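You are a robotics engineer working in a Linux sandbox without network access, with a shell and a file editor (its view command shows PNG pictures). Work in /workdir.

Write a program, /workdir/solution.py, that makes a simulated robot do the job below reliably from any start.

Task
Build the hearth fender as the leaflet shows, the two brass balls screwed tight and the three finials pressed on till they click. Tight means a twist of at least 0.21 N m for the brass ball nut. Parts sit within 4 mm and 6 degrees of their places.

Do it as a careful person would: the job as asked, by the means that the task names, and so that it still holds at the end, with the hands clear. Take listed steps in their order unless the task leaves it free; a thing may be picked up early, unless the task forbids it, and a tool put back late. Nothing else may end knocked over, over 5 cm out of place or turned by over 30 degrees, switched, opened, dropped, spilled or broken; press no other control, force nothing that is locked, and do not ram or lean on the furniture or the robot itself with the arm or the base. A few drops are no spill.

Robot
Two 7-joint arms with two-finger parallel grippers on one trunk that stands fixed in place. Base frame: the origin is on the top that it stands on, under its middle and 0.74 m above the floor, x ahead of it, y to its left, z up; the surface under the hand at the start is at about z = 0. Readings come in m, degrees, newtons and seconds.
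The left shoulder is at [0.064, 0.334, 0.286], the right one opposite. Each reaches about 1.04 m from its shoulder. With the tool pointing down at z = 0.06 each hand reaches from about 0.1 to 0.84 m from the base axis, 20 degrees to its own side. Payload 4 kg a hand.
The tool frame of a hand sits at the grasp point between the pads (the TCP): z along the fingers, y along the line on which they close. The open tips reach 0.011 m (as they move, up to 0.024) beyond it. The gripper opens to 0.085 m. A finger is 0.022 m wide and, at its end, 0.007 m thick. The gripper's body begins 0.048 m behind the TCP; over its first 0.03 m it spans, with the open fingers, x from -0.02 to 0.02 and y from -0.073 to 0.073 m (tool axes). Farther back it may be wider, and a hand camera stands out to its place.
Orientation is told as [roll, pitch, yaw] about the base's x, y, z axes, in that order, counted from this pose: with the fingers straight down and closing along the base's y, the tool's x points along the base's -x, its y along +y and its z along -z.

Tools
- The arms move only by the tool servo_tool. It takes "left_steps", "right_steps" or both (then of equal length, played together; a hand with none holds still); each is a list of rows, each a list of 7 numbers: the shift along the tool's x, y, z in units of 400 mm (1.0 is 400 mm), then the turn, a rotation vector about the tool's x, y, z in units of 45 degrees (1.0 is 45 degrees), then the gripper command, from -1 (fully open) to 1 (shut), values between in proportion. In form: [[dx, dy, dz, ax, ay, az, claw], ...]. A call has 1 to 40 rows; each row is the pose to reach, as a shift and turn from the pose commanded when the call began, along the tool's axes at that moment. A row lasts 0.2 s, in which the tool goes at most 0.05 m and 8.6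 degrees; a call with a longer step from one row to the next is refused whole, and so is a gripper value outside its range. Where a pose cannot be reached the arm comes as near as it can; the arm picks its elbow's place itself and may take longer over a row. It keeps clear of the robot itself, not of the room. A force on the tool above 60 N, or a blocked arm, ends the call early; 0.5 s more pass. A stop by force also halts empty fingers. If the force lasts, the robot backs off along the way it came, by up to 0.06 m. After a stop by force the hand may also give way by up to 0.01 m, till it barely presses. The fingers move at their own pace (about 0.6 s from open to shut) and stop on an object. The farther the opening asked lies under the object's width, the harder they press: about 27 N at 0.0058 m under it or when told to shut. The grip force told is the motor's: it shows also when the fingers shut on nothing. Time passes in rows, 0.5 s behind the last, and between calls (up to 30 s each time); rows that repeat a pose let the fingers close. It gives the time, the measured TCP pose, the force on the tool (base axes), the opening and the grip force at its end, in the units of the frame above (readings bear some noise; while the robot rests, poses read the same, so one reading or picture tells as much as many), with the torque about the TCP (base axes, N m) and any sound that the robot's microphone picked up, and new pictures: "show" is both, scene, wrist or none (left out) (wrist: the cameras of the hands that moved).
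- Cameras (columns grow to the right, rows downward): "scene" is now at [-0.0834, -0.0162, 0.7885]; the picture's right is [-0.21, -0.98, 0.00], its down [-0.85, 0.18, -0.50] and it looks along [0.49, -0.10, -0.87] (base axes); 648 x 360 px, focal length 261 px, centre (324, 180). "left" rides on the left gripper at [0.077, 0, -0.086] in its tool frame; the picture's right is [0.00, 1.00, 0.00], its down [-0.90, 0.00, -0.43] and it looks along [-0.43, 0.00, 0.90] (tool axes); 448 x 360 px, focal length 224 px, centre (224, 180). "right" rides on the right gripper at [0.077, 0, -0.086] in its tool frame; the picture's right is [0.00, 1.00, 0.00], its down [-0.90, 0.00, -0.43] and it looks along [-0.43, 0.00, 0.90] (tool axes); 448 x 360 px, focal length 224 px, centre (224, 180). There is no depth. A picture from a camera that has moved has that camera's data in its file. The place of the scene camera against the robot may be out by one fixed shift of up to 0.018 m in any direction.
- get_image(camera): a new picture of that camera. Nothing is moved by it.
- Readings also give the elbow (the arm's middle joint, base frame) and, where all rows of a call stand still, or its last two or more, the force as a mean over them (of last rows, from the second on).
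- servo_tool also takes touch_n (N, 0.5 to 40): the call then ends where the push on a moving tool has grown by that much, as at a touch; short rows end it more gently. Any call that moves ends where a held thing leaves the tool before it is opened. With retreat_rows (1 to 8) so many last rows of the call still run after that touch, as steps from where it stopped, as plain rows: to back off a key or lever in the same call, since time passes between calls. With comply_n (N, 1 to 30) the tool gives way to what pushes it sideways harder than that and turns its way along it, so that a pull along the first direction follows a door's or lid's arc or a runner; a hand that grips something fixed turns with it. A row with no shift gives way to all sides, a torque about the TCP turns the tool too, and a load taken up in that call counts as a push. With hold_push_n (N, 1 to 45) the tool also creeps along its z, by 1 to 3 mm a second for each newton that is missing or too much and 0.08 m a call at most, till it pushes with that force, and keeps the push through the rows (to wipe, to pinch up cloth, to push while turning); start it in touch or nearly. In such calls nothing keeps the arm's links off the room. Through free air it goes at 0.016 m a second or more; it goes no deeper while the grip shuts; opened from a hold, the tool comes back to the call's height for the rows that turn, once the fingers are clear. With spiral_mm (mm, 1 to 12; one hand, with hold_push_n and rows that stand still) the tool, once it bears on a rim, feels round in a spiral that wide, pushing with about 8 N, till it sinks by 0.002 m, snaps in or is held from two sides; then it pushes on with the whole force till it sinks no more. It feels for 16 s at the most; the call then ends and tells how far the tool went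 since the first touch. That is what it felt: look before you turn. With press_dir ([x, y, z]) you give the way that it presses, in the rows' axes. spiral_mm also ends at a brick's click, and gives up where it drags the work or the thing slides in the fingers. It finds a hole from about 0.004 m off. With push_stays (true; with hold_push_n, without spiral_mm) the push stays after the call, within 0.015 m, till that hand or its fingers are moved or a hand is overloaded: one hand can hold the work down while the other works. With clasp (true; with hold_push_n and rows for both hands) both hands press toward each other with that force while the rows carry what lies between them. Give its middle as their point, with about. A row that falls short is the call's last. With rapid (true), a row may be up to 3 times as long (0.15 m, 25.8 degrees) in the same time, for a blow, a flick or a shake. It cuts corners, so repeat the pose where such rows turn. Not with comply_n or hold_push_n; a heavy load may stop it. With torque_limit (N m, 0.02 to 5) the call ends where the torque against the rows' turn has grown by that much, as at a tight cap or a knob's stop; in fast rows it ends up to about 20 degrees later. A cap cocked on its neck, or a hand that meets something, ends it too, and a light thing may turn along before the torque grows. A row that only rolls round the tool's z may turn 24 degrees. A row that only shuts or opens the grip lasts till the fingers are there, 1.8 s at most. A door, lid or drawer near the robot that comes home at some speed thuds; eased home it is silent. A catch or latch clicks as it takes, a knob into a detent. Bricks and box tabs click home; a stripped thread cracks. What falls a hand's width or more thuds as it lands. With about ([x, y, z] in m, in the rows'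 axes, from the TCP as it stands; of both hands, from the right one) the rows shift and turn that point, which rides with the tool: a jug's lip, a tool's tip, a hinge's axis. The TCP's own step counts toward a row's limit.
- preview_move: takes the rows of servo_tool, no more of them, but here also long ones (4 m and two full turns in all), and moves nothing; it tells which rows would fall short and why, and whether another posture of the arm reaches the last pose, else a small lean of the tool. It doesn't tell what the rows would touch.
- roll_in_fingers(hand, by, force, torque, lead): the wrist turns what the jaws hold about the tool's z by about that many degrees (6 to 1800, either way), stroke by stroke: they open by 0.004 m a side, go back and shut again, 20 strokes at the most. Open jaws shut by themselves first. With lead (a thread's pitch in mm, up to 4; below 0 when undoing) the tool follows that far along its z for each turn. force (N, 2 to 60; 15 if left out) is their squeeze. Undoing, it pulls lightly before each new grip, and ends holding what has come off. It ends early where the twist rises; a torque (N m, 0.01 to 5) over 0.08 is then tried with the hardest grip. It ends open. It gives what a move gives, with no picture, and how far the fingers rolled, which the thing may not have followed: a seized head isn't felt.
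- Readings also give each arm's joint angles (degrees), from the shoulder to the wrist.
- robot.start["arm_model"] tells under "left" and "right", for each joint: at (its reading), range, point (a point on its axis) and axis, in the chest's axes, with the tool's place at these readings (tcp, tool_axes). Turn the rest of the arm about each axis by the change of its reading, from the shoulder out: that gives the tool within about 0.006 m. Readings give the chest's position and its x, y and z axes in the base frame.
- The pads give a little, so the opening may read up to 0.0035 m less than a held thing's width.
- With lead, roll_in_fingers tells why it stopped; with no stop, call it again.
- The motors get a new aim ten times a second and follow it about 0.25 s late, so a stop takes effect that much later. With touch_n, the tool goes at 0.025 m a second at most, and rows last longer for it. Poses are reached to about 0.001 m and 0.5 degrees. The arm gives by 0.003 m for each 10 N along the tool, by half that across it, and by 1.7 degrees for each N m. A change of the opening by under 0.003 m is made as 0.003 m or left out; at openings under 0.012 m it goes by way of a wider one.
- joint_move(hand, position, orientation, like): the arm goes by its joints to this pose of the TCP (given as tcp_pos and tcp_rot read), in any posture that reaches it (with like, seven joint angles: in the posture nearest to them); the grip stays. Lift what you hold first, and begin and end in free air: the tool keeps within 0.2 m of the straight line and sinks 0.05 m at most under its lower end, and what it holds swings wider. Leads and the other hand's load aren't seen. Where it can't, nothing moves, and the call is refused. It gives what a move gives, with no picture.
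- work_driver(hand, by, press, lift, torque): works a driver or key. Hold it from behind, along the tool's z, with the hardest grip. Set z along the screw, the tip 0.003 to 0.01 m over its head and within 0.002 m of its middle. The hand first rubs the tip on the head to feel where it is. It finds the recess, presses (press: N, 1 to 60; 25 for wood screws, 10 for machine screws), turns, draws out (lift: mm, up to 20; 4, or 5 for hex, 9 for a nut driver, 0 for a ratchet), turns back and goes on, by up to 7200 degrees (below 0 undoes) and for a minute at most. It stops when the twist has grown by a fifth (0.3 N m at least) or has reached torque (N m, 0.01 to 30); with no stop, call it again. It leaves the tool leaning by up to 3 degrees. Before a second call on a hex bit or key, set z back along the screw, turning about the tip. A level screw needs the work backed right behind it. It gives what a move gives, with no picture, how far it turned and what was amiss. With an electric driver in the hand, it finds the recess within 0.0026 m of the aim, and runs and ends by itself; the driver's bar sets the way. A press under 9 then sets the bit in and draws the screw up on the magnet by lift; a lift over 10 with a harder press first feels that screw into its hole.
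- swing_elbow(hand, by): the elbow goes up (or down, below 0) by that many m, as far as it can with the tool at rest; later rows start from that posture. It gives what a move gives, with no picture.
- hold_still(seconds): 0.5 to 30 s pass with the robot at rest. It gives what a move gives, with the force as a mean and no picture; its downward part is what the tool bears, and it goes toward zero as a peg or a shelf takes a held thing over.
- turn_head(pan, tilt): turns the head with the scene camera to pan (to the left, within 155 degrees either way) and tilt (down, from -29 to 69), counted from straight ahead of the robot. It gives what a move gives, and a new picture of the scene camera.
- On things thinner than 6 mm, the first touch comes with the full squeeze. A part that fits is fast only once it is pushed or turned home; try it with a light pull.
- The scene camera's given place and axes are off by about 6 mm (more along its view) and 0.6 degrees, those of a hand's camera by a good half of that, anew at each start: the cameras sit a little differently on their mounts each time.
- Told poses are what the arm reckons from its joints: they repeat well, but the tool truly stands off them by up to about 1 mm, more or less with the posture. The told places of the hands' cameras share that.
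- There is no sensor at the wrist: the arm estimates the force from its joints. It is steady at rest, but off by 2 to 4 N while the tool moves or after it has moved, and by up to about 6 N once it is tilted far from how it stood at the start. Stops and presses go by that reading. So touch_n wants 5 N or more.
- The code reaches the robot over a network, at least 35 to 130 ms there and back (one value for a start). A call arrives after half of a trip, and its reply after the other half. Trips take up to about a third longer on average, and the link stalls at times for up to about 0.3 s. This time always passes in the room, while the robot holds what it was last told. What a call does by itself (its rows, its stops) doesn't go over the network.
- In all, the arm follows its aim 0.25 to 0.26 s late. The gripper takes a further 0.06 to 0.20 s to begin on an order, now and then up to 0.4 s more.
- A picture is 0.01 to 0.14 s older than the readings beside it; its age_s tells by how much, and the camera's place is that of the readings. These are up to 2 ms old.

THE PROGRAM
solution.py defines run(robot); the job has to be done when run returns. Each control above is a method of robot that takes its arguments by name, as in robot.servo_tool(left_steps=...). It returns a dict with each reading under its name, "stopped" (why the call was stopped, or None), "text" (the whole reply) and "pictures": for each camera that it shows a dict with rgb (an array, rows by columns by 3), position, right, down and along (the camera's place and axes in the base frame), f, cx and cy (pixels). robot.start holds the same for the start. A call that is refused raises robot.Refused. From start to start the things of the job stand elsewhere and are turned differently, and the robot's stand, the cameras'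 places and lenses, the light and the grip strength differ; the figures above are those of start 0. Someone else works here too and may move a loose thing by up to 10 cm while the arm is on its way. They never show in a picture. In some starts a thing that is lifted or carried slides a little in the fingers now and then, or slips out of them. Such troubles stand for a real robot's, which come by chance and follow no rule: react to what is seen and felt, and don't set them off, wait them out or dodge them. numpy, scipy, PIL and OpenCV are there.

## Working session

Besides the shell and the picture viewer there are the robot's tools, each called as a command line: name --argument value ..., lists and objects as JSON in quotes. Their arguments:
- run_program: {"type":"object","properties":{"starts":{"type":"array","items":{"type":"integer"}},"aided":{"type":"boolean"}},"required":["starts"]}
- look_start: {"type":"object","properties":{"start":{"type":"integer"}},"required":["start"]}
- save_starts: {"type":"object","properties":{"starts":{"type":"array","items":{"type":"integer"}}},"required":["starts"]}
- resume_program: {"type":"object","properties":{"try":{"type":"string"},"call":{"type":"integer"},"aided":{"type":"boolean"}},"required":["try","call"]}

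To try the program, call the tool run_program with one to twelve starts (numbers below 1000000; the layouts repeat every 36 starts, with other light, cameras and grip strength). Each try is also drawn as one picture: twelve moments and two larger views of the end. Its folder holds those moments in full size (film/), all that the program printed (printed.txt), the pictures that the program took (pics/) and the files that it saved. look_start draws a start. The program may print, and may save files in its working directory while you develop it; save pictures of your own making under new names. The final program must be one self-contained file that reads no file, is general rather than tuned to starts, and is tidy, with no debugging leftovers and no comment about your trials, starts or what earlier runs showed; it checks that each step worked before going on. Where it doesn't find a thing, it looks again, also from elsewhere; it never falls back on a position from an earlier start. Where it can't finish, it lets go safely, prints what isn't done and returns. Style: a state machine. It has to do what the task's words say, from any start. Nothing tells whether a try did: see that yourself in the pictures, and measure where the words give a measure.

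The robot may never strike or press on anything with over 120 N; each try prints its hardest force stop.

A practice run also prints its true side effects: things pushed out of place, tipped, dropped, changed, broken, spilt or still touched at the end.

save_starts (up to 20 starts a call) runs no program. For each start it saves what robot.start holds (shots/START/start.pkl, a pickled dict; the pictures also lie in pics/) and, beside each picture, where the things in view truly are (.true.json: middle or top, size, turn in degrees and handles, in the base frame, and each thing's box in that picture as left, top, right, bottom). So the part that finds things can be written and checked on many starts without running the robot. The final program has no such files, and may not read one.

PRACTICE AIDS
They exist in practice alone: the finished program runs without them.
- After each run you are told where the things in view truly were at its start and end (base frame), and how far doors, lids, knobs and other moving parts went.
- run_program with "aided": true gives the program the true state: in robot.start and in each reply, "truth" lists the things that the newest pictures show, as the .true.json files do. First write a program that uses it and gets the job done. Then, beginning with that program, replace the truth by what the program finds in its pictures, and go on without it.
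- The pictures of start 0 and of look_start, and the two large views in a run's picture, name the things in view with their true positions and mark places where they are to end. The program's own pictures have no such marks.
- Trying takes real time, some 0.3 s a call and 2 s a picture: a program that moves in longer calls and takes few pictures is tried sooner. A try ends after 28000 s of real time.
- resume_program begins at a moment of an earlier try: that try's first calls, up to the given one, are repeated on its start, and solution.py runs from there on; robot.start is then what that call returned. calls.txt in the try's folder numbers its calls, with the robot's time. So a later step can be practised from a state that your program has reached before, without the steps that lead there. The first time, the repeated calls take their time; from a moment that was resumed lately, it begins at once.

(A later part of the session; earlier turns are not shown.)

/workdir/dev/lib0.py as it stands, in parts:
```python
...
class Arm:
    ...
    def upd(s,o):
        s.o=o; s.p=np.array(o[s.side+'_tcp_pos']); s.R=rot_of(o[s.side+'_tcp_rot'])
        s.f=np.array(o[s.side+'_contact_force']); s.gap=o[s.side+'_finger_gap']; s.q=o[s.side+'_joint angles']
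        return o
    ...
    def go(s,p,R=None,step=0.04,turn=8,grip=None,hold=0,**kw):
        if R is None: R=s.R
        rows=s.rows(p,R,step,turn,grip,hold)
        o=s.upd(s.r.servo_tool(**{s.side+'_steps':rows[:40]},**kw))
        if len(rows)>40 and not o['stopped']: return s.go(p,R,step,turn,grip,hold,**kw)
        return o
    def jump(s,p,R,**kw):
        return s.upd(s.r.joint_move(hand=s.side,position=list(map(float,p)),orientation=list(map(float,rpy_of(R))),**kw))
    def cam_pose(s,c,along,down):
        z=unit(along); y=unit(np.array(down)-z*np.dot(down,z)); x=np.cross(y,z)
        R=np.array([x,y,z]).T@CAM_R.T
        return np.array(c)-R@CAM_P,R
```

View /tmp/a.png

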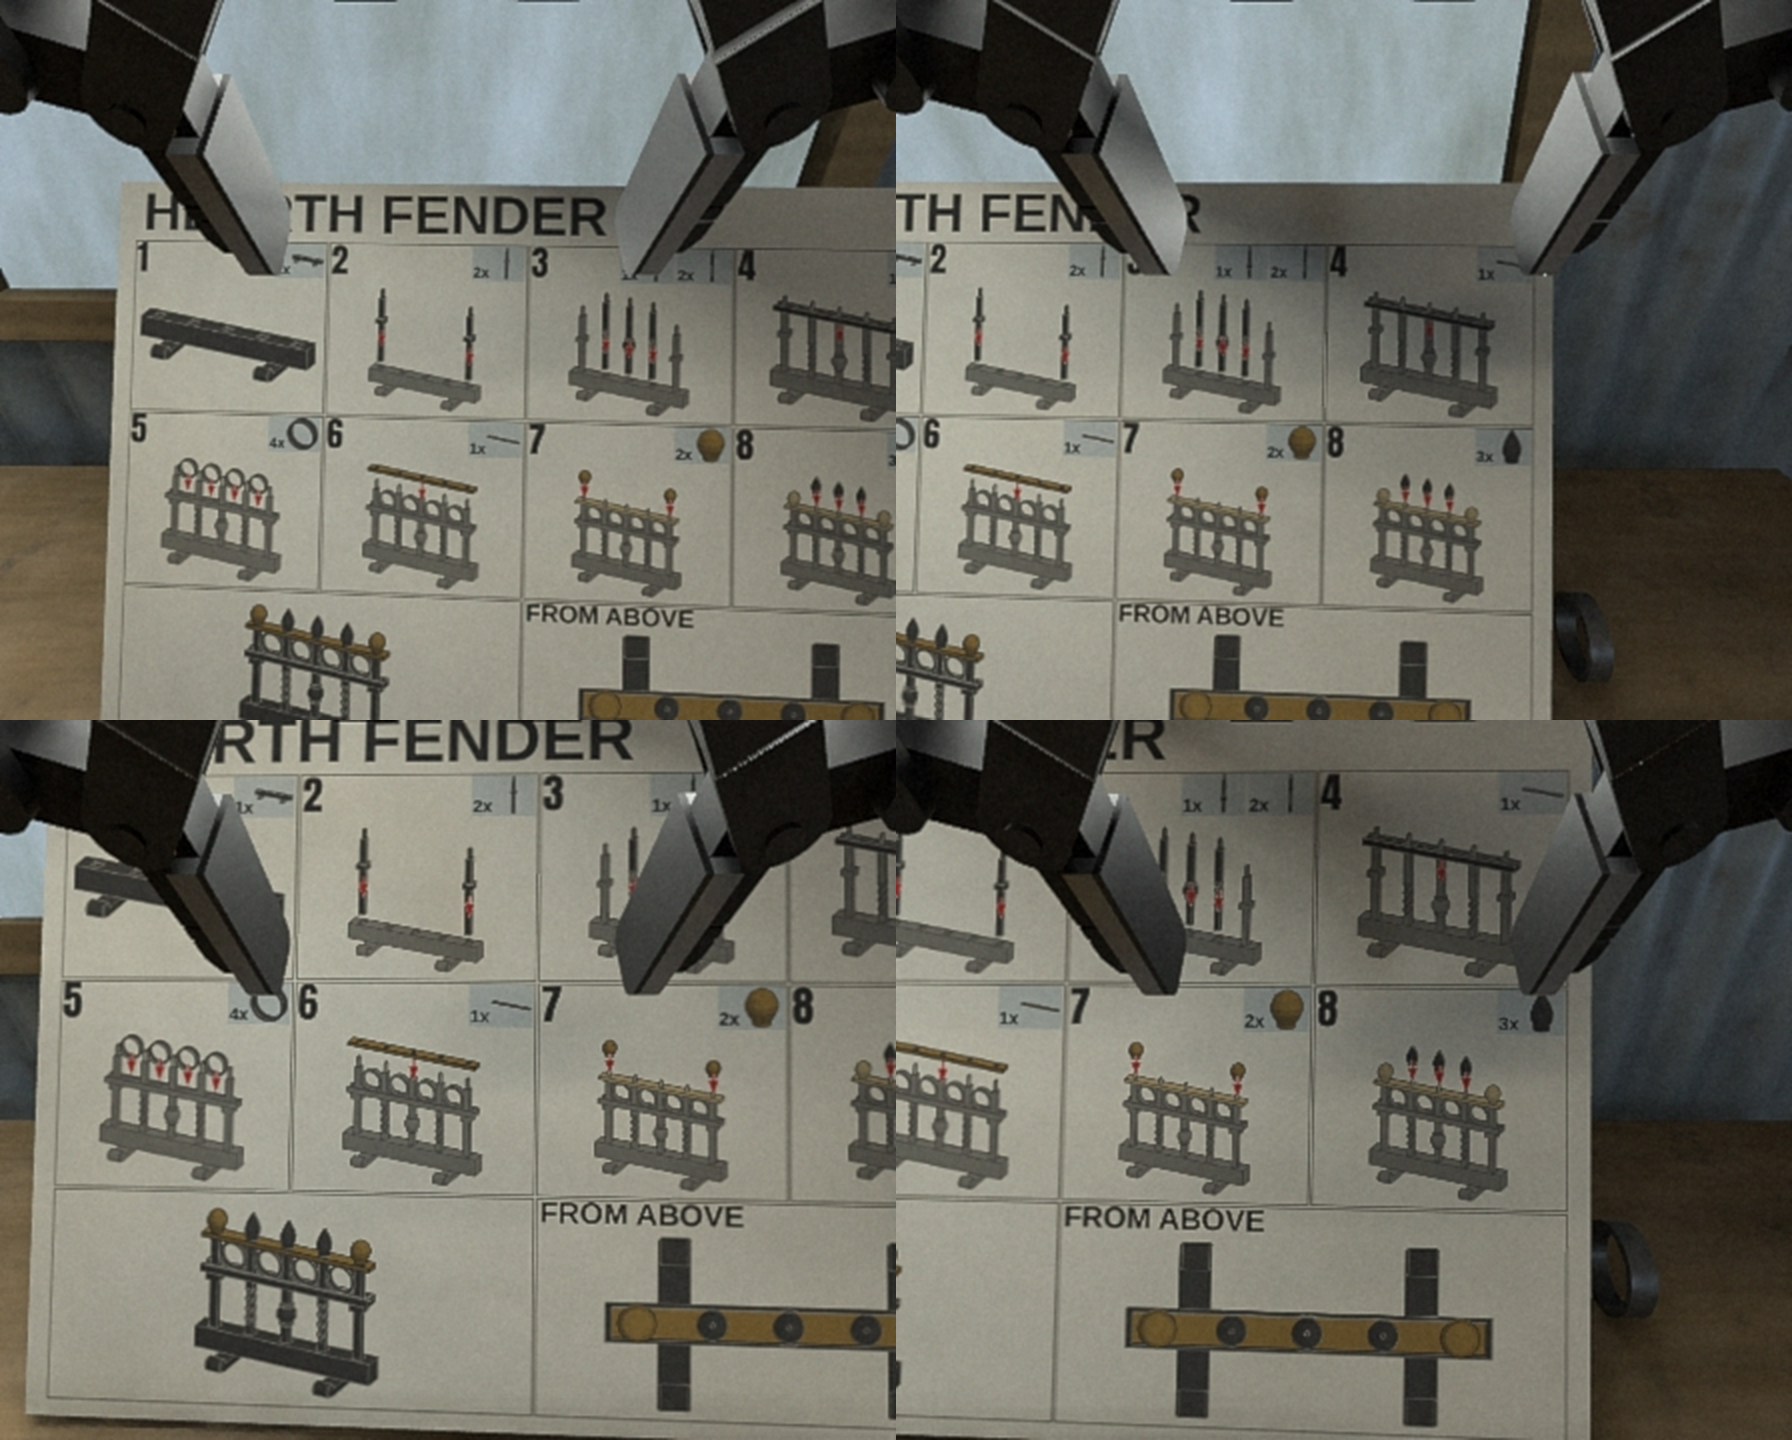

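```bash
cd /workdir; cat > solution.py <<'E'
import sys,os,time
sys.path.insert(0,'/workdir/dev')
from lib0 import *
def run(robot):
    a=Arm(robot,'right'); b=Arm(robot,'left')
    def look(a,name,t,az,el,d,roll=None,up=0.12):
        al=np.array([np.cos(np.radians(az))*np.cos(np.radians(el)),np.sin(np.radians(az))*np.cos(np.radians(el)),-np.sin(np.radians(el))])
        dn=np.array([np.cos(np.radians(az))*np.sin(np.radians(el)),np.sin(np.radians(az))*np.sin(np.radians(el)),np.cos(np.radians(el))])
        p,R=a.cam_pose(np.array(t)-al*d,al,dn)
        try:
            a.upd(robot.hold_still(seconds=0.5))
            a.go([a.p[0],a.p[1],max(a.p[2],0.3)])
            a.jump([p[0],p[1],max(p[2],0.3)],R)
            o=a.go(p,R,hold=2,show='wrist')
            pickle.dump(o['pictures'][a.side],open(name+'.pkl','wb'))
            print(name,np.round(a.p-p,4),o['stopped'])
        except robot.Refused as e: print(name,'refused',e)
    look(a,'base_top',(0.361,-0.191,0.046),0,90,0.2)
    look(a,'base_top2',(0.361,-0.28,0.046),0,90,0.13)
    look(a,'base_side',(0.361,-0.25,0.03),0,35,0.15)
    look(a,'base_end',(0.361,-0.33,0.03),90,35,0.15)
    look(a,'chan_top',(0.164,-0.155,0.012),0,90,0.17)
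    look(a,'chan_top2',(0.170,-0.25,0.012),0,90,0.13)
    look(a,'chan_end',(0.172,-0.27,0.012),94,45,0.11)
    look(a,'brass_top',(0.506,-0.122,0.008),-90,90,0.24)
    look(a,'fin_top',(0.253,-0.241,0.012),0,90,0.125)
    look(a,'fin_a',(0.333,-0.4,0.012),18,35,0.11)
    look(a,'fin_b',(0.333,-0.4,0.012),198,35,0.11)
    look(a,'nut_side',(0.479,-0.48,0.018),-10,30,0.11)
    look(a,'ring_side',(0.199,-0.397,0.023),-14+180,35,0.11)
    a.go([a.p[0],a.p[1],0.35])
    look(b,'kn_top',(0.132,0.107,0.013),0,90,0.16)
    look(b,'bars_side',(0.378,0.123,0.15),0,5,0.14)
    look(b,'bars_side2',(0.378,0.123,0.185),0,0,0.125)
    look(b,'bars_low',(0.378,0.10,0.08),0,10,0.15)
    look(b,'bars_top',(0.378,0.123,0.2),0,80,0.14)
E
```

```text
(no output)
```

run_program --starts '[4]' --aided true

```text
start 4: the program ran to its end; ended at 169 s after 73 calls; force stops 0; side effects: none; picture: runs/005_start4/film.png
truly, at the start (base frame, m): fender base middle [0.361, -0.191, 0.023], turned -91.0 degrees; collared post middle [0.379, 0.147, 0.106], turned -90.0 degrees; twisted bar middle [0.379, 0.195, 0.106], turned -90.0 degrees; knuckled bar middle [0.132, 0.107, 0.013], turned 42.0 degrees; twisted bar middle [0.378, 0.051, 0.106], turned -90.0 degrees; collared post middle [0.378, 0.099, 0.106], turned -90.0 degrees; channel rail middle [0.164, -0.155, 0.006], turned 94.0 degrees; brass rail middle [0.506, -0.122, 0.004], turned -87.0 degrees; forged ring middle [0.199, -0.397, 0.023], turned 76.0 degrees; forged ring middle [0.226, -0.088, 0.023], turned 71.0 degrees; forged ring middle [0.545, -0.562, 0.023], turned -12.0 degrees; forged ring middle [0.573, -0.512, 0.023], turned -6.0 degrees; brass ball nut middle [0.479, -0.48, 0.018],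 turned 92.0 degrees; bud finial middle [0.375, -0.463, 0.012], turned -134.0 degrees; bud finial middle [0.333, -0.4, 0.012], turned 18.0 degrees; bud finial middle [0.253, -0.241, 0.012], turned 108.0 degrees
truly, at the end (base frame, m): fender base middle [0.361, -0.191, 0.023], turned -91.0 degrees; collared post middle [0.379, 0.147, 0.106], turned -90.0 degrees; twisted bar middle [0.379, 0.195, 0.106], turned -90.0 degrees; knuckled bar middle [0.132, 0.107, 0.013], turned 42.0 degrees; twisted bar middle [0.378, 0.051, 0.106], turned -90.0 degrees; collared post middle [0.378, 0.099, 0.106], turned -90.0 degrees; channel rail middle [0.164, -0.155, 0.006], turned 94.0 degrees; brass rail middle [0.506, -0.122, 0.004], turned -87.0 degrees; forged ring middle [0.199, -0.397, 0.023], turned 76.0 degrees; forged ring middle [0.226, -0.088, 0.023], turned 71.0 degrees; forged ring middle [0.545, -0.562, 0.023], turned -12.0 degrees; forged ring middle [0.573, -0.512, 0.023], turned -6.0 degrees; brass ball nut middle [0.479, -0.48, 0.018], turned 92.0 degrees; bud finial middle [0.375, -0.463, 0.012], turned -134.0 degrees; bud finial middle [0.333, -0.4, 0.012], turned 18.0 degrees; bud finial middle [0.253, -0.241, 0.012], turned 108.0 degrees
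base_top [-0.0003 -0.0006 -0.0005] None
base_top2 [-0.0001  0.0002 -0.0003] None
base_side [0.0003 0.0003 0.1109] None
base_end [-0.0001 -0.0009 -0.0003] None
chan_top [0.0003 0.001  0.0003] None
chan_top2 [-0.0003 -0.0008 -0.0003] None
chan_end [-1.000e-04  0.000e+00  1.756e-01] None
brass_top [-0.0002 -0.0001 -0.    ] None
fin_top [-0.0018 -0.0003 -0.0007] None
fin_a [-1.000e-04  0.000e+00  1.434e-01] None
fin_b [-0.0005 -0.0008 -0.0002] None
nut_side [-0.0014  0.0002 -0.0005] None
ring_side [-0.0001 -0.0002 -0.0001] None
kn_top [-0.0015  0.0005 -0.0006] None
bars_side [-0.0001 -0.0013  0.0464] None
bars_side2 [ 0.0002 -0.0017  0.0371] None
bars_low [-0.0001  0.0004  0.0319] None
bars_top [-0.0003  0.0002 -0.    ] None
```

```bash
cd /workdir; cat > dev/mont.py <<'E'
import sys,pickle,cv2,numpy as np
def load(f):
    if f.endswith('.pkl'): return pickle.load(open(f,'rb'))['rgb']
    return cv2.imread(f)[:,:,::-1]
def mont(ims,cols,sc,out='/tmp/a.png',gamma=0.7,names=None,rot=True):
    T=[]
    for i,im in enumerate(ims):
        if rot: im=im[::-1,::-1]
        im=(255*(im/255.)**gamma).astype(np.uint8)
        im=cv2.resize(im,None,fx=sc,fy=sc,interpolation=cv2.INTER_CUBIC)
        if names: cv2.putText(im,names[i],(5,18),0,0.6,(255,255,0),2)
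        T.append(im)
    h=max(t.shape[0] for t in T); w=max(t.shape[1] for t in T)
    W=np.zeros((h*((len(T)+cols-1)//cols),w*cols,3),np.uint8)
    for i,t in enumerate(T): W[i//cols*h:i//cols*h+t.shape[0],i%cols*w:i%cols*w+t.shape[1]]=t
    cv2.imwrite(out,W[:,:,::-1])
if __name__=='__main__':
    fs=sys.argv[3:]
    mont([load(f) for f in fs],int(sys.argv[1]),float(sys.argv[2]),names=[f.split('/')[-1][:-4] for f in fs])
E
cd runs/005_start4; python3 ../../dev/mont.py 3 1.4 base_top.pkl base_top2.pkl base_end.pkl chan_top.pkl chan_top2.pkl brass_top.pkl fin_top.pkl fin_b.pkl nut_side.pkl; cp /tmp/a.png /tmp/b.png;  python3 ../../dev/mont.py 3 1.4 ring_side.pkl kn_top.pkl bars_side.pkl bars_side2.pkl bars_low.pkl bars_top.pkl
```

```text
(no output)
```

View /tmp/b.png

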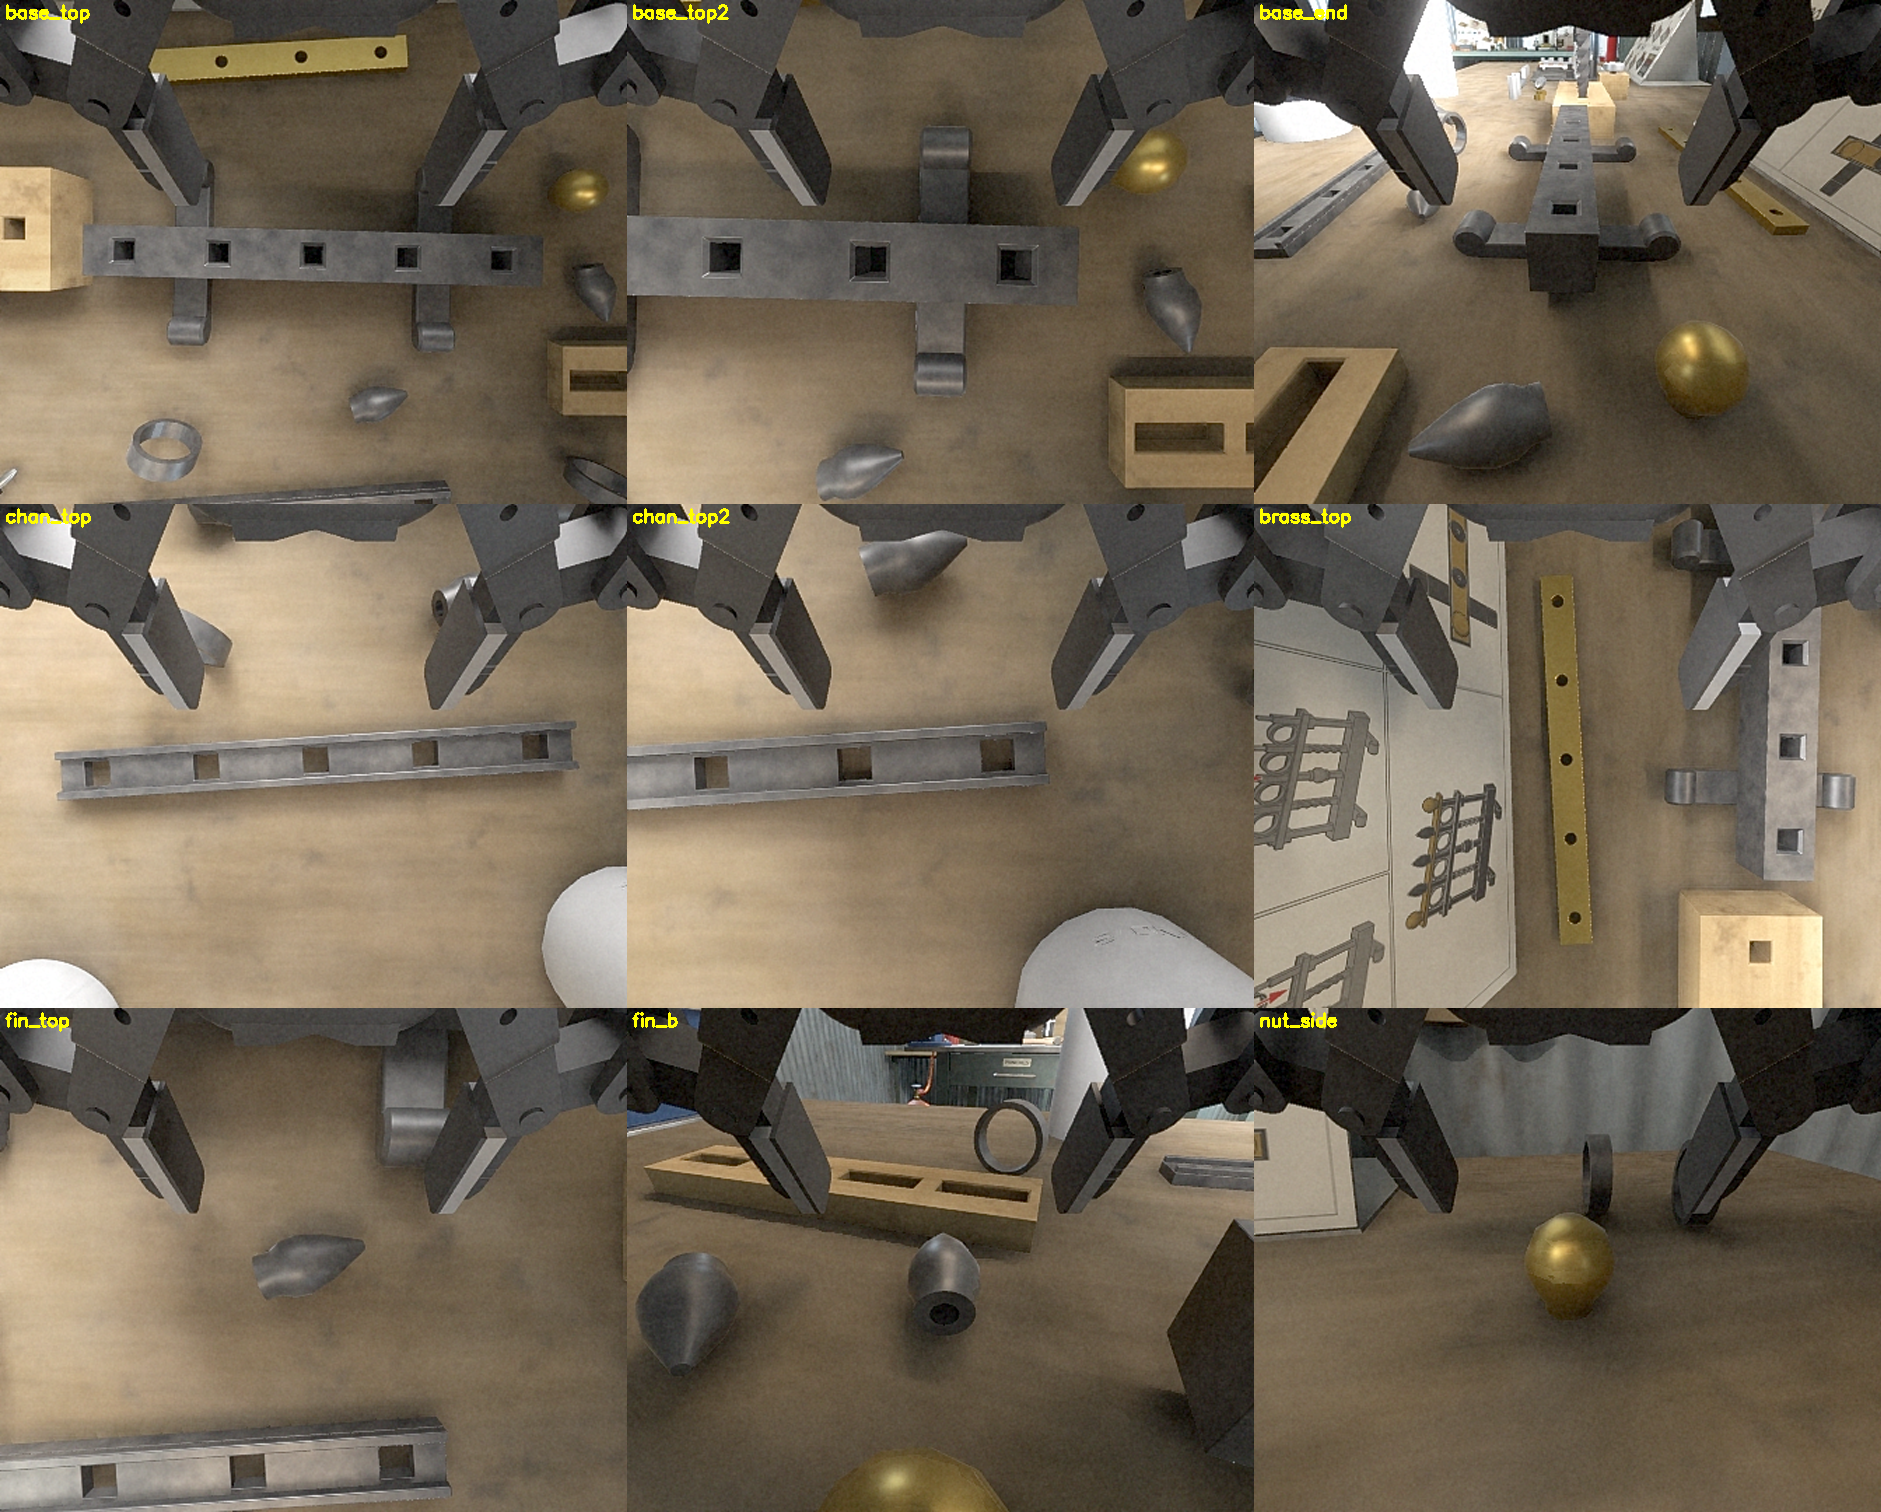

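View /tmp/a.png

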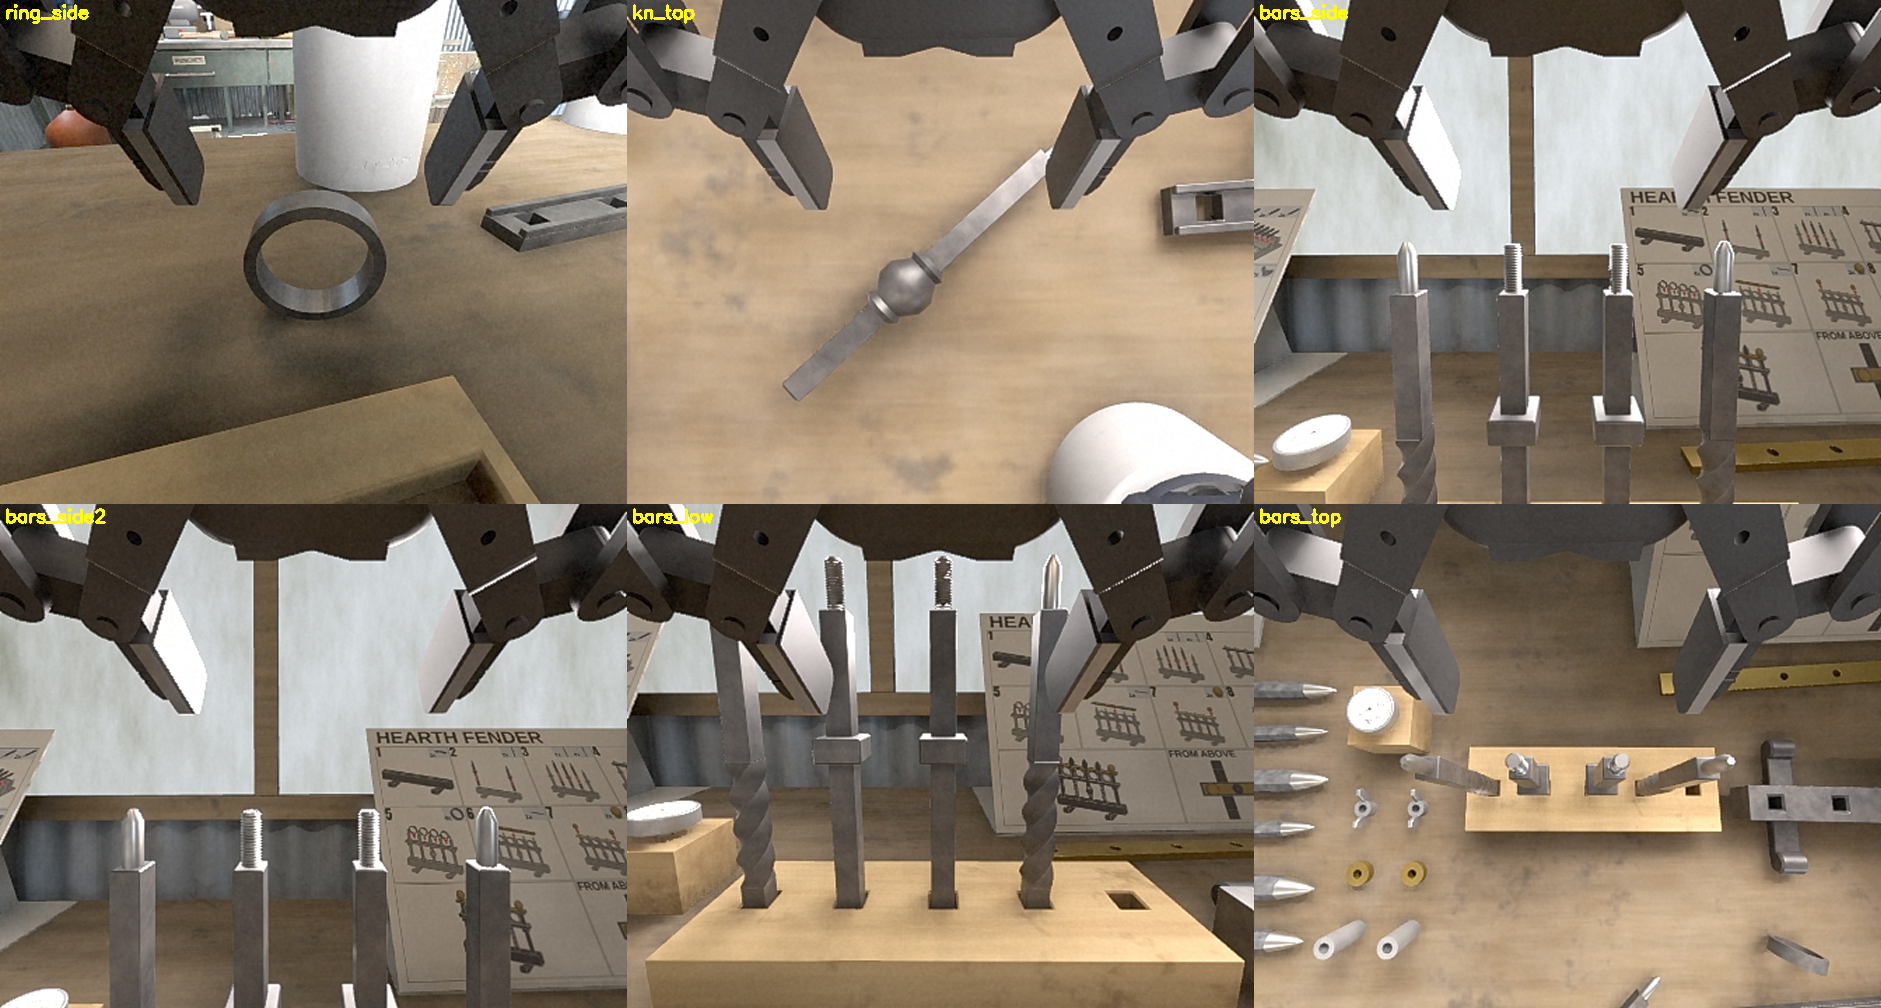

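```bash
cd /workdir; cat > dev/rect.py <<'E'
import pickle,cv2,numpy as np
def proj(pic,P):
    d=np.asarray(P)-np.array(pic['position'])
    z=d@np.array(pic['along'])
    return np.stack([pic['cx']+pic['f']*(d@np.array(pic['right']))/z,pic['cy']+pic['f']*(d@np.array(pic['down']))/z],-1)
def rect(pic,o,ex,ey,xr,yr,ppm=5,gamma=0.7,grid=10):
    xs=np.arange(xr[0],xr[1],1/ppm); ys=np.arange(yr[1],yr[0],-1/ppm)
    P=np.array(o)+xs[None,:,None]*np.array(ex)/1000+ys[:,None,None]*np.array(ey)/1000
    uv=(proj(pic,P)-0.5).astype(np.float32)
    im=cv2.remap(pic['rgb'],uv[...,0],uv[...,1],cv2.INTER_CUBIC)
    im=(255*(im/255.)**gamma).astype(np.uint8)
    ov=im.copy()
    for x in range(int(np.ceil(xr[0]/grid)*grid),xr[1],grid):
        u=int(round((x-xr[0])*ppm)); cv2.line(ov,(u,0),(u,im.shape[0]),(0,255,255),1); cv2.putText(im,str(x),(u+1,10),0,0.35,(255,255,0),1); cv2.putText(ov,str(x),(u+1,10),0,0.35,(255,255,0),1)
    for y in range(int(np.ceil(yr[0]/grid)*grid),yr[1],grid):
        v=int(round((yr[1]-y)*ppm)); cv2.line(ov,(0,v),(im.shape[1],v),(0,255,255),1); cv2.putText(im,str(y),(0,v-1),0,0.35,(255,255,0),1); cv2.putText(ov,str(y),(0,v-1),0,0.35,(255,255,0),1)
    return cv2.addWeighted(im,0.75,ov,0.25,0)
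def ax(yaw): c,s=np.cos(np.radians(yaw)),np.sin(np.radians(yaw)); return np.array([c,s,0]),np.array([-s,c,0])
def stack(rows,out='/tmp/a.png'):
    R=[]
    for r in rows:
        h=max(i.shape[0] for i in r); R.append(np.hstack([np.pad(i,((0,h-i.shape[0]),(0,4),(0,0))) for i in r]))
    w=max(i.shape[1] for i in R)
    cv2.imwrite(out,np.vstack([np.pad(i,((0,4),(0,w-i.shape[1]),(0,0))) for i in R])[:,:,::-1])
E
cat > /tmp/r.py <<'E'
import sys; sys.path.insert(0,'/workdir/dev')
from rect import *
L=lambda n:pickle.load(open(f'/workdir/runs/005_start4/{n}.pkl','rb'))
Z=np.array([0,0,1.])
a=rect(L('base_top2'),(0.361,-0.191,0.046),*ax(-91),(-10,155),(-25,25),6)
b=rect(L('base_top2'),(0.361,-0.191,0.015),*ax(-91),(60,120),(-75,75),3)
c=rect(L('chan_top2'),(0.164,-0.155,0.008),*ax(-86),(-10,155),(-20,20),6)
d=rect(L('brass_top'),(0.506,-0.122,0.008),*ax(-87),(-10,155),(-20,20),6)
e=rect(L('base_end'),np.array((0.361,-0.191,0))+ax(-91)[0]*0.1,ax(-91)[1],Z,(-75,75),(-5,55),5)
f=rect(L('base_end'),np.array((0.361,-0.191,0))+ax(-91)[0]*0.145,ax(-91)[1],Z,(-25,25),(-5,55),5)
g=rect(L('fin_top'),(0.253,-0.241,0.012),*ax(18+90),(-30,30),(-20,20),8)
h=rect(L('kn_top'),(0.132,0.107,0.013),*ax(42+90),(-110,110),(-25,25),6)
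stack([[a,f],[c,g],[d,b[:240]],[e,b],[h]])
E
python3 /tmp/r.py
```

```text
(no output)
```

View /tmp/a.png

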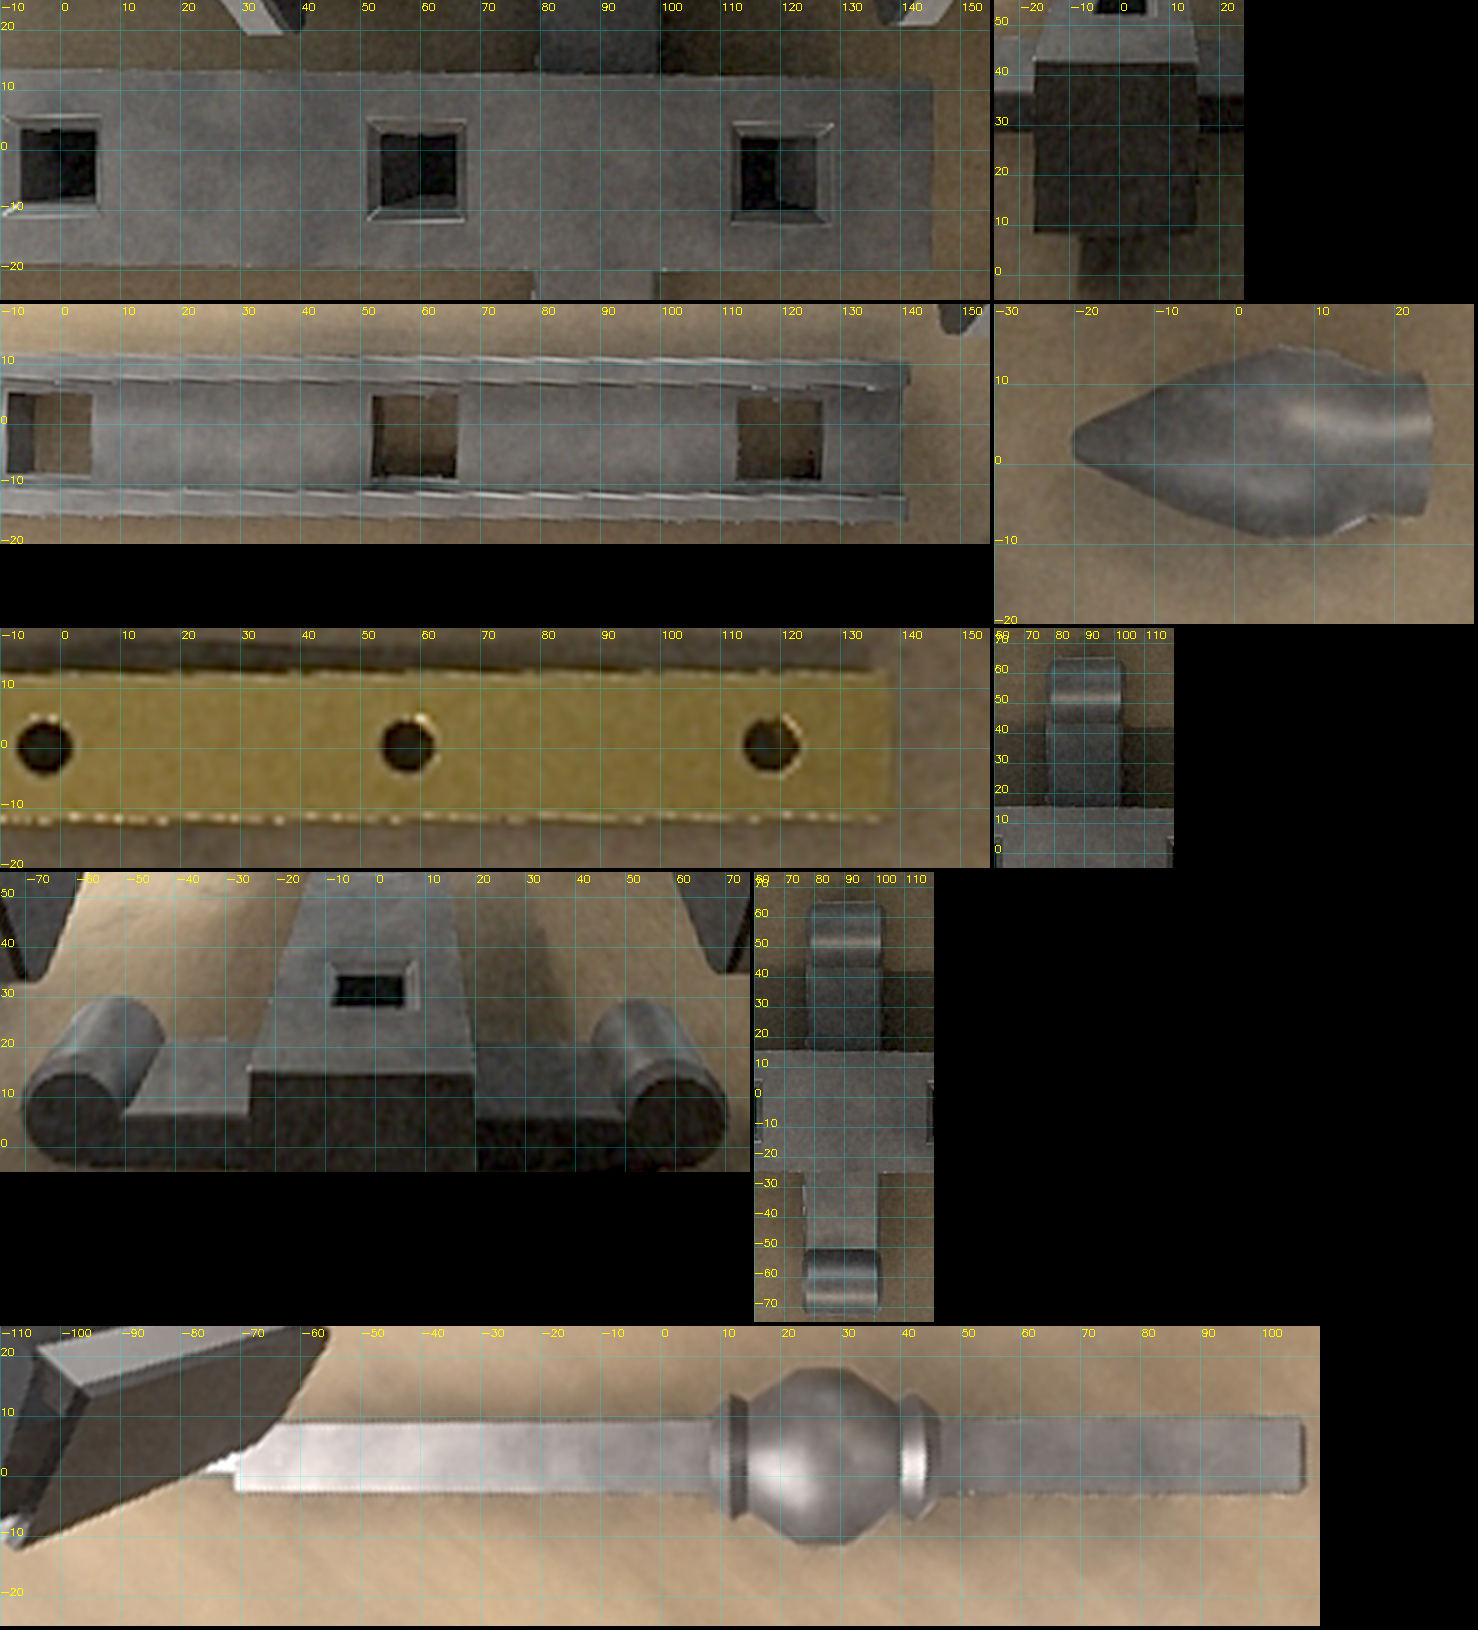

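```bash
cd /workdir; cat > /tmp/r.py <<'E'
import sys; sys.path.insert(0,'/workdir/dev')
from rect import *
L=lambda n:pickle.load(open(f'/workdir/runs/005_start4/{n}.pkl','rb'))
Z=np.array([0,0,1.])
a=rect(L('bars_low'),(0.372,0.099,0.008),(0,-1,0),Z,(-65,20),(20,205),5)
b=rect(L('bars_side2'),(0.378,0.099,0.008),(0,-1,0),Z,(-15,65),(160,205),9)
c=rect(L('nut_side'),(0.479,-0.48,0.018),-ax(-10)[1],np.sin(np.radians(30))*ax(-10)[0]+np.cos(np.radians(30))*Z,(-22,22),(-22,22),7)
d=rect(L('ring_side'),np.array((0.199,-0.397,0.023))+ax(-14)[0]*0.006,ax(76)[0],Z,(-28,28),(-28,28),6)
e=rect(L('fin_b'),np.array((0.333,-0.4,0.012))+ax(18+90)[0]*0.0+ax(18)[0]*0.021,ax(18)[1],Z,(-16,16),(-16,16),8)
stack([[b],[c,d],[e]],'/tmp/b.png')
stack([[a,cv2.imread('/tmp/b.png')[:,:,::-1]]])
E
python3 /tmp/r.py
```

```text
(no output)
```

View /tmp/a.png

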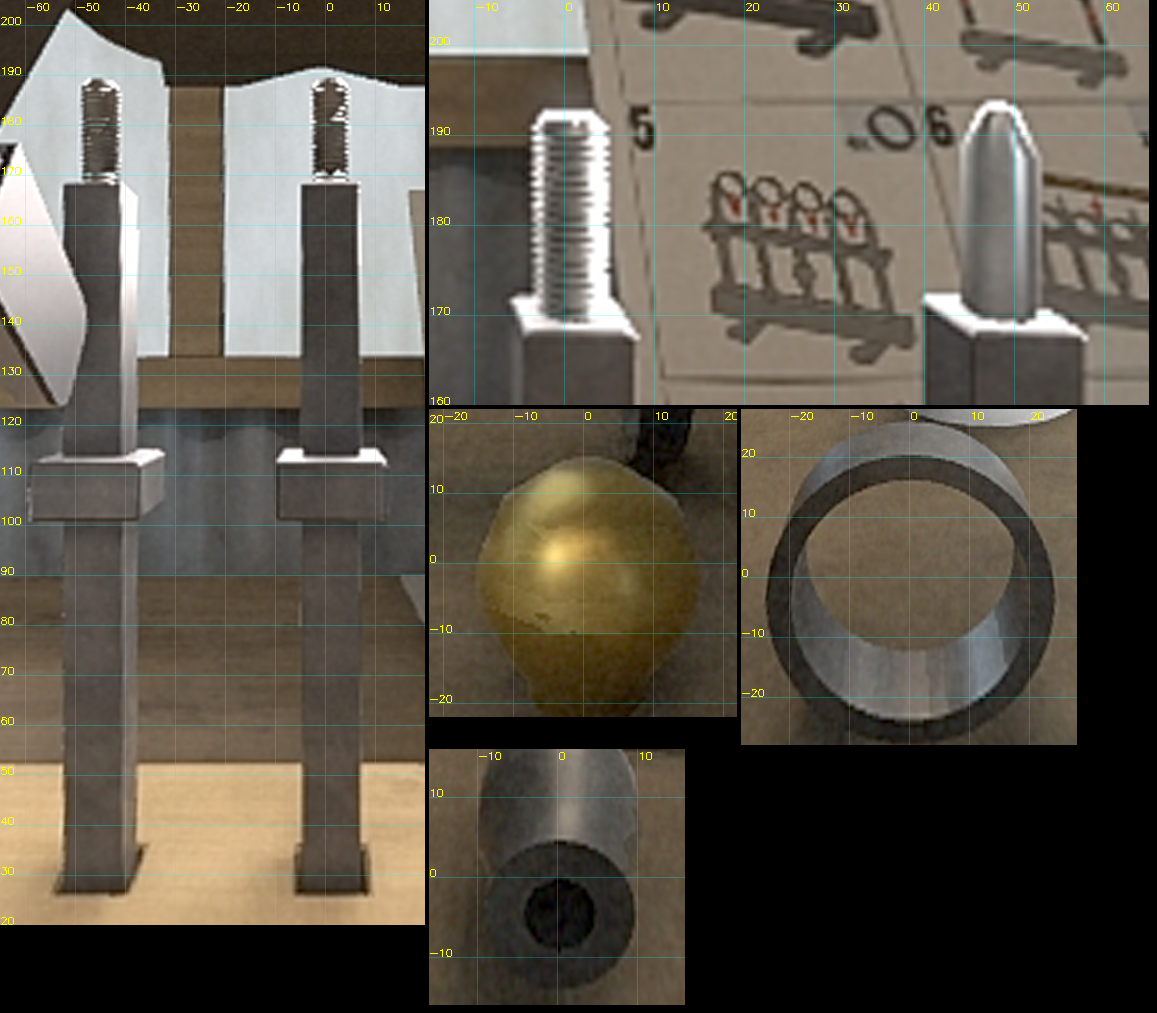

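```bash
cd /workdir; ls -l --time-style=full-iso runs/005_start4/*.pkl runs/005_start4/solution.py runs/005_start4/film.png | awk '{print $7,$9}' | sort | sed -n '1p;2p;3p;4p;19p;20p'; head -12 runs/005_start4/calls.txt; cat > /tmp/l.py <<'E'
import json,glob,pickle
import numpy as np
for s in [8,13,14,19,23,33]:
    d=json.load(open(f'shots/{s}/pics/000_scene.true.json'))
    print(s,' '.join(f"{t['name'].split()[-1][:3]}({t['centre'][0]:.2f},{t['centre'][1]:.2f})" for t in sorted(d['things'],key=lambda t:t['name'])), [t['yaw'] for t in d['things'] if t['name']=='collared post'][:1])
pts=[]
for s in range(36):
    d=json.load(open(f'shots/{s}/pics/000_scene.true.json'))
    for t in d['things']:
        x,y=t['centre'][:2]
        if t['name'] in('forged ring','bud finial','brass ball nut') and (x<0.13 or np.hypot(x-0.06,abs(y)-0.33)<0.16 or abs(y)>0.7 or x>0.57): pts.append(f"{s}:{t['name'].split()[-1][:3]}({x:.2f},{y:.2f})")
print(' '.join(pts))
E
python3 /tmp/l.py
```

```text
00:00:00.000000000 runs/005_start4/film.png
20:57:08.728094054 runs/005_start4/solution.py
20:57:15.313201694 runs/005_start4/base_top.pkl
20:57:20.265401146 runs/005_start4/base_top2.pkl
20:59:06.732393877 runs/005_start4/bars_low.pkl
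20:59:11.884118902 runs/005_start4/bars_top.pkl
1 1.1 s hold_still
2 1.8 s servo_tool
3 4.3 s joint_move
4 6.3 s servo_tool
5 7.3 s hold_still
6 9.0 s servo_tool
7 10.4 s joint_move
8 12.5 s servo_tool
9 13.6 s hold_still
10 15.3 s servo_tool
11 20.9 s joint_move
12 22.9 s servo_tool
8 nut(0.23,-0.22) rai(0.53,-0.16) fin(0.54,0.19) fin(0.30,-0.00) fin(0.30,0.24) rai(0.61,0.11) pos(0.86,-0.02) pos(0.81,-0.02) bas(0.52,-0.03) rin(0.18,0.19) rin(0.25,-0.12) rin(0.10,-0.13) rin(0.37,0.17) bar(0.77,0.19) bar(0.91,-0.02) bar(0.76,-0.02) [-180.0]
13 nut(0.04,0.11) rai(0.54,-0.13) fin(0.31,-0.08) fin(0.25,-0.12) fin(0.19,0.22) rai(0.62,0.22) pos(0.88,-0.01) pos(0.83,-0.01) bas(0.52,-0.01) rin(0.14,-0.02) rin(0.31,-0.03) rin(0.07,0.05) rin(0.17,-0.10) bar(0.63,-0.15) bar(0.92,-0.01) bar(0.78,-0.01) [178.0]
14 nut(0.62,-0.14) rai(0.33,-0.12) fin(0.25,0.01) fin(0.22,0.25) fin(0.11,-0.08) rai(0.50,0.25) pos(0.88,-0.05) pos(0.83,-0.04) bas(0.50,-0.01) rin(0.18,-0.04) rin(0.28,0.17) rin(0.21,-0.23) rin(0.05,0.08) bar(0.75,0.21) bar(0.92,-0.06) bar(0.78,-0.03) [170.0]
19 nut(0.28,-0.06) rai(0.51,-0.14) fin(0.60,0.22) fin(0.39,0.12) fin(0.28,-0.13) rai(0.57,0.09) pos(0.87,-0.11) pos(0.83,-0.09) bas(0.53,-0.03) rin(0.17,-0.19) rin(0.34,-0.07) rin(0.21,-0.13) rin(0.09,0.01) bar(0.76,0.24) bar(0.92,-0.13) bar(0.78,-0.08) [158.0]
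23 nut(0.27,-0.09) rai(0.54,-0.15) fin(0.34,-0.10) fin(0.33,0.15) fin(0.06,0.07) rai(0.56,0.19) pos(0.87,0.01) pos(0.82,0.03) bas(0.53,-0.01) rin(0.56,-0.12) rin(0.26,0.15) rin(0.46,-0.11) rin(0.40,0.10) bar(0.39,0.24) bar(0.92,-0.00) bar(0.78,0.04) [165.0]
33 nut(0.18,-0.03) rai(0.54,-0.13) fin(0.15,-0.09) fin(0.08,-0.09) fin(0.28,0.18) rai(0.41,0.29) pos(0.85,0.03) pos(0.80,0.04) bas(0.50,0.01) rin(0.34,-0.13) rin(0.08,0.15) rin(0.22,-0.22) rin(0.45,0.16) bar(0.56,-0.16) bar(0.89,0.02) bar(0.75,0.04) [169.0]
0:rin(0.17,-0.37) 0:rin(0.58,-0.50) 0:fin(0.12,-0.16) 1:rin(0.10,-0.03) 1:fin(0.18,-0.23) 2:fin(0.17,-0.29) 2:fin(0.46,-0.76) 3:rin(0.05,-0.09) 3:fin(0.04,-0.21) 4:rin(0.20,-0.40) 4:rin(0.57,-0.51) 5:nut(0.12,-0.14) 5:fin(0.15,-0.20) 7:rin(0.13,0.05) 7:nut(0.09,-0.23) 8:rin(0.10,-0.13) 10:rin(0.59,-0.19) 10:rin(0.14,-0.28) 10:fin(0.08,0.11) 10:fin(0.11,-0.09) 11:fin(0.34,-0.73) 12:nut(0.07,-0.23) 12:fin(0.13,-0.16) 13:rin(0.07,0.05) 13:nut(0.04,0.11) 14:rin(0.05,0.08) 14:nut(0.62,-0.14) 14:fin(0.11,-0.08) 15:rin(0.18,-0.24) 17:fin(0.10,-0.20) 18:fin(0.57,-0.57) 18:fin(0.19,-0.37) 19:rin(0.09,0.01) 19:fin(0.60,0.22) 20:rin(0.40,-0.74) 22:rin(0.58,-0.66) 22:rin(0.44,-0.71) 22:fin(0.15,-0.36) 23:fin(0.06,0.07) 24:nut(0.11,-0.23) 25:rin(0.13,-0.24) 25:fin(0.15,-0.36) 26:rin(0.15,-0.75) 26:rin(0.45,-0.70) 26:fin(0.38,-0.78) 26:fin(0.09,-0.62) 26:nut(0.66,-0.69) 27:rin(0.12,-0.07) 27:nut(0.15,-0.25) 28:fin(0.14,-0.20) 29:rin(0.20,-0.31) 29:fin(0.12,-0.26) 30:rin(0.07,-0.06) 30:rin(0.12,0.18) 30:nut(0.15,-0.28) 30:fin(0.10,0.09) 31:rin(0.10,0.01) 31:rin(0.09,-0.15) 31:rin(0.11,-0.10) 32:rin(0.58,-0.21) 32:nut(0.14,-0.26) 33:rin(0.08,0.15) 33:fin(0.08,-0.09) 34:rin(0.08,-0.13) 34:nut(0.10,-0.02) 35:rin(0.60,-0.20) 35:rin(0.08,-0.23) 35:nut(0.09,-0.07) 35:fin(0.18,-0.25)
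```

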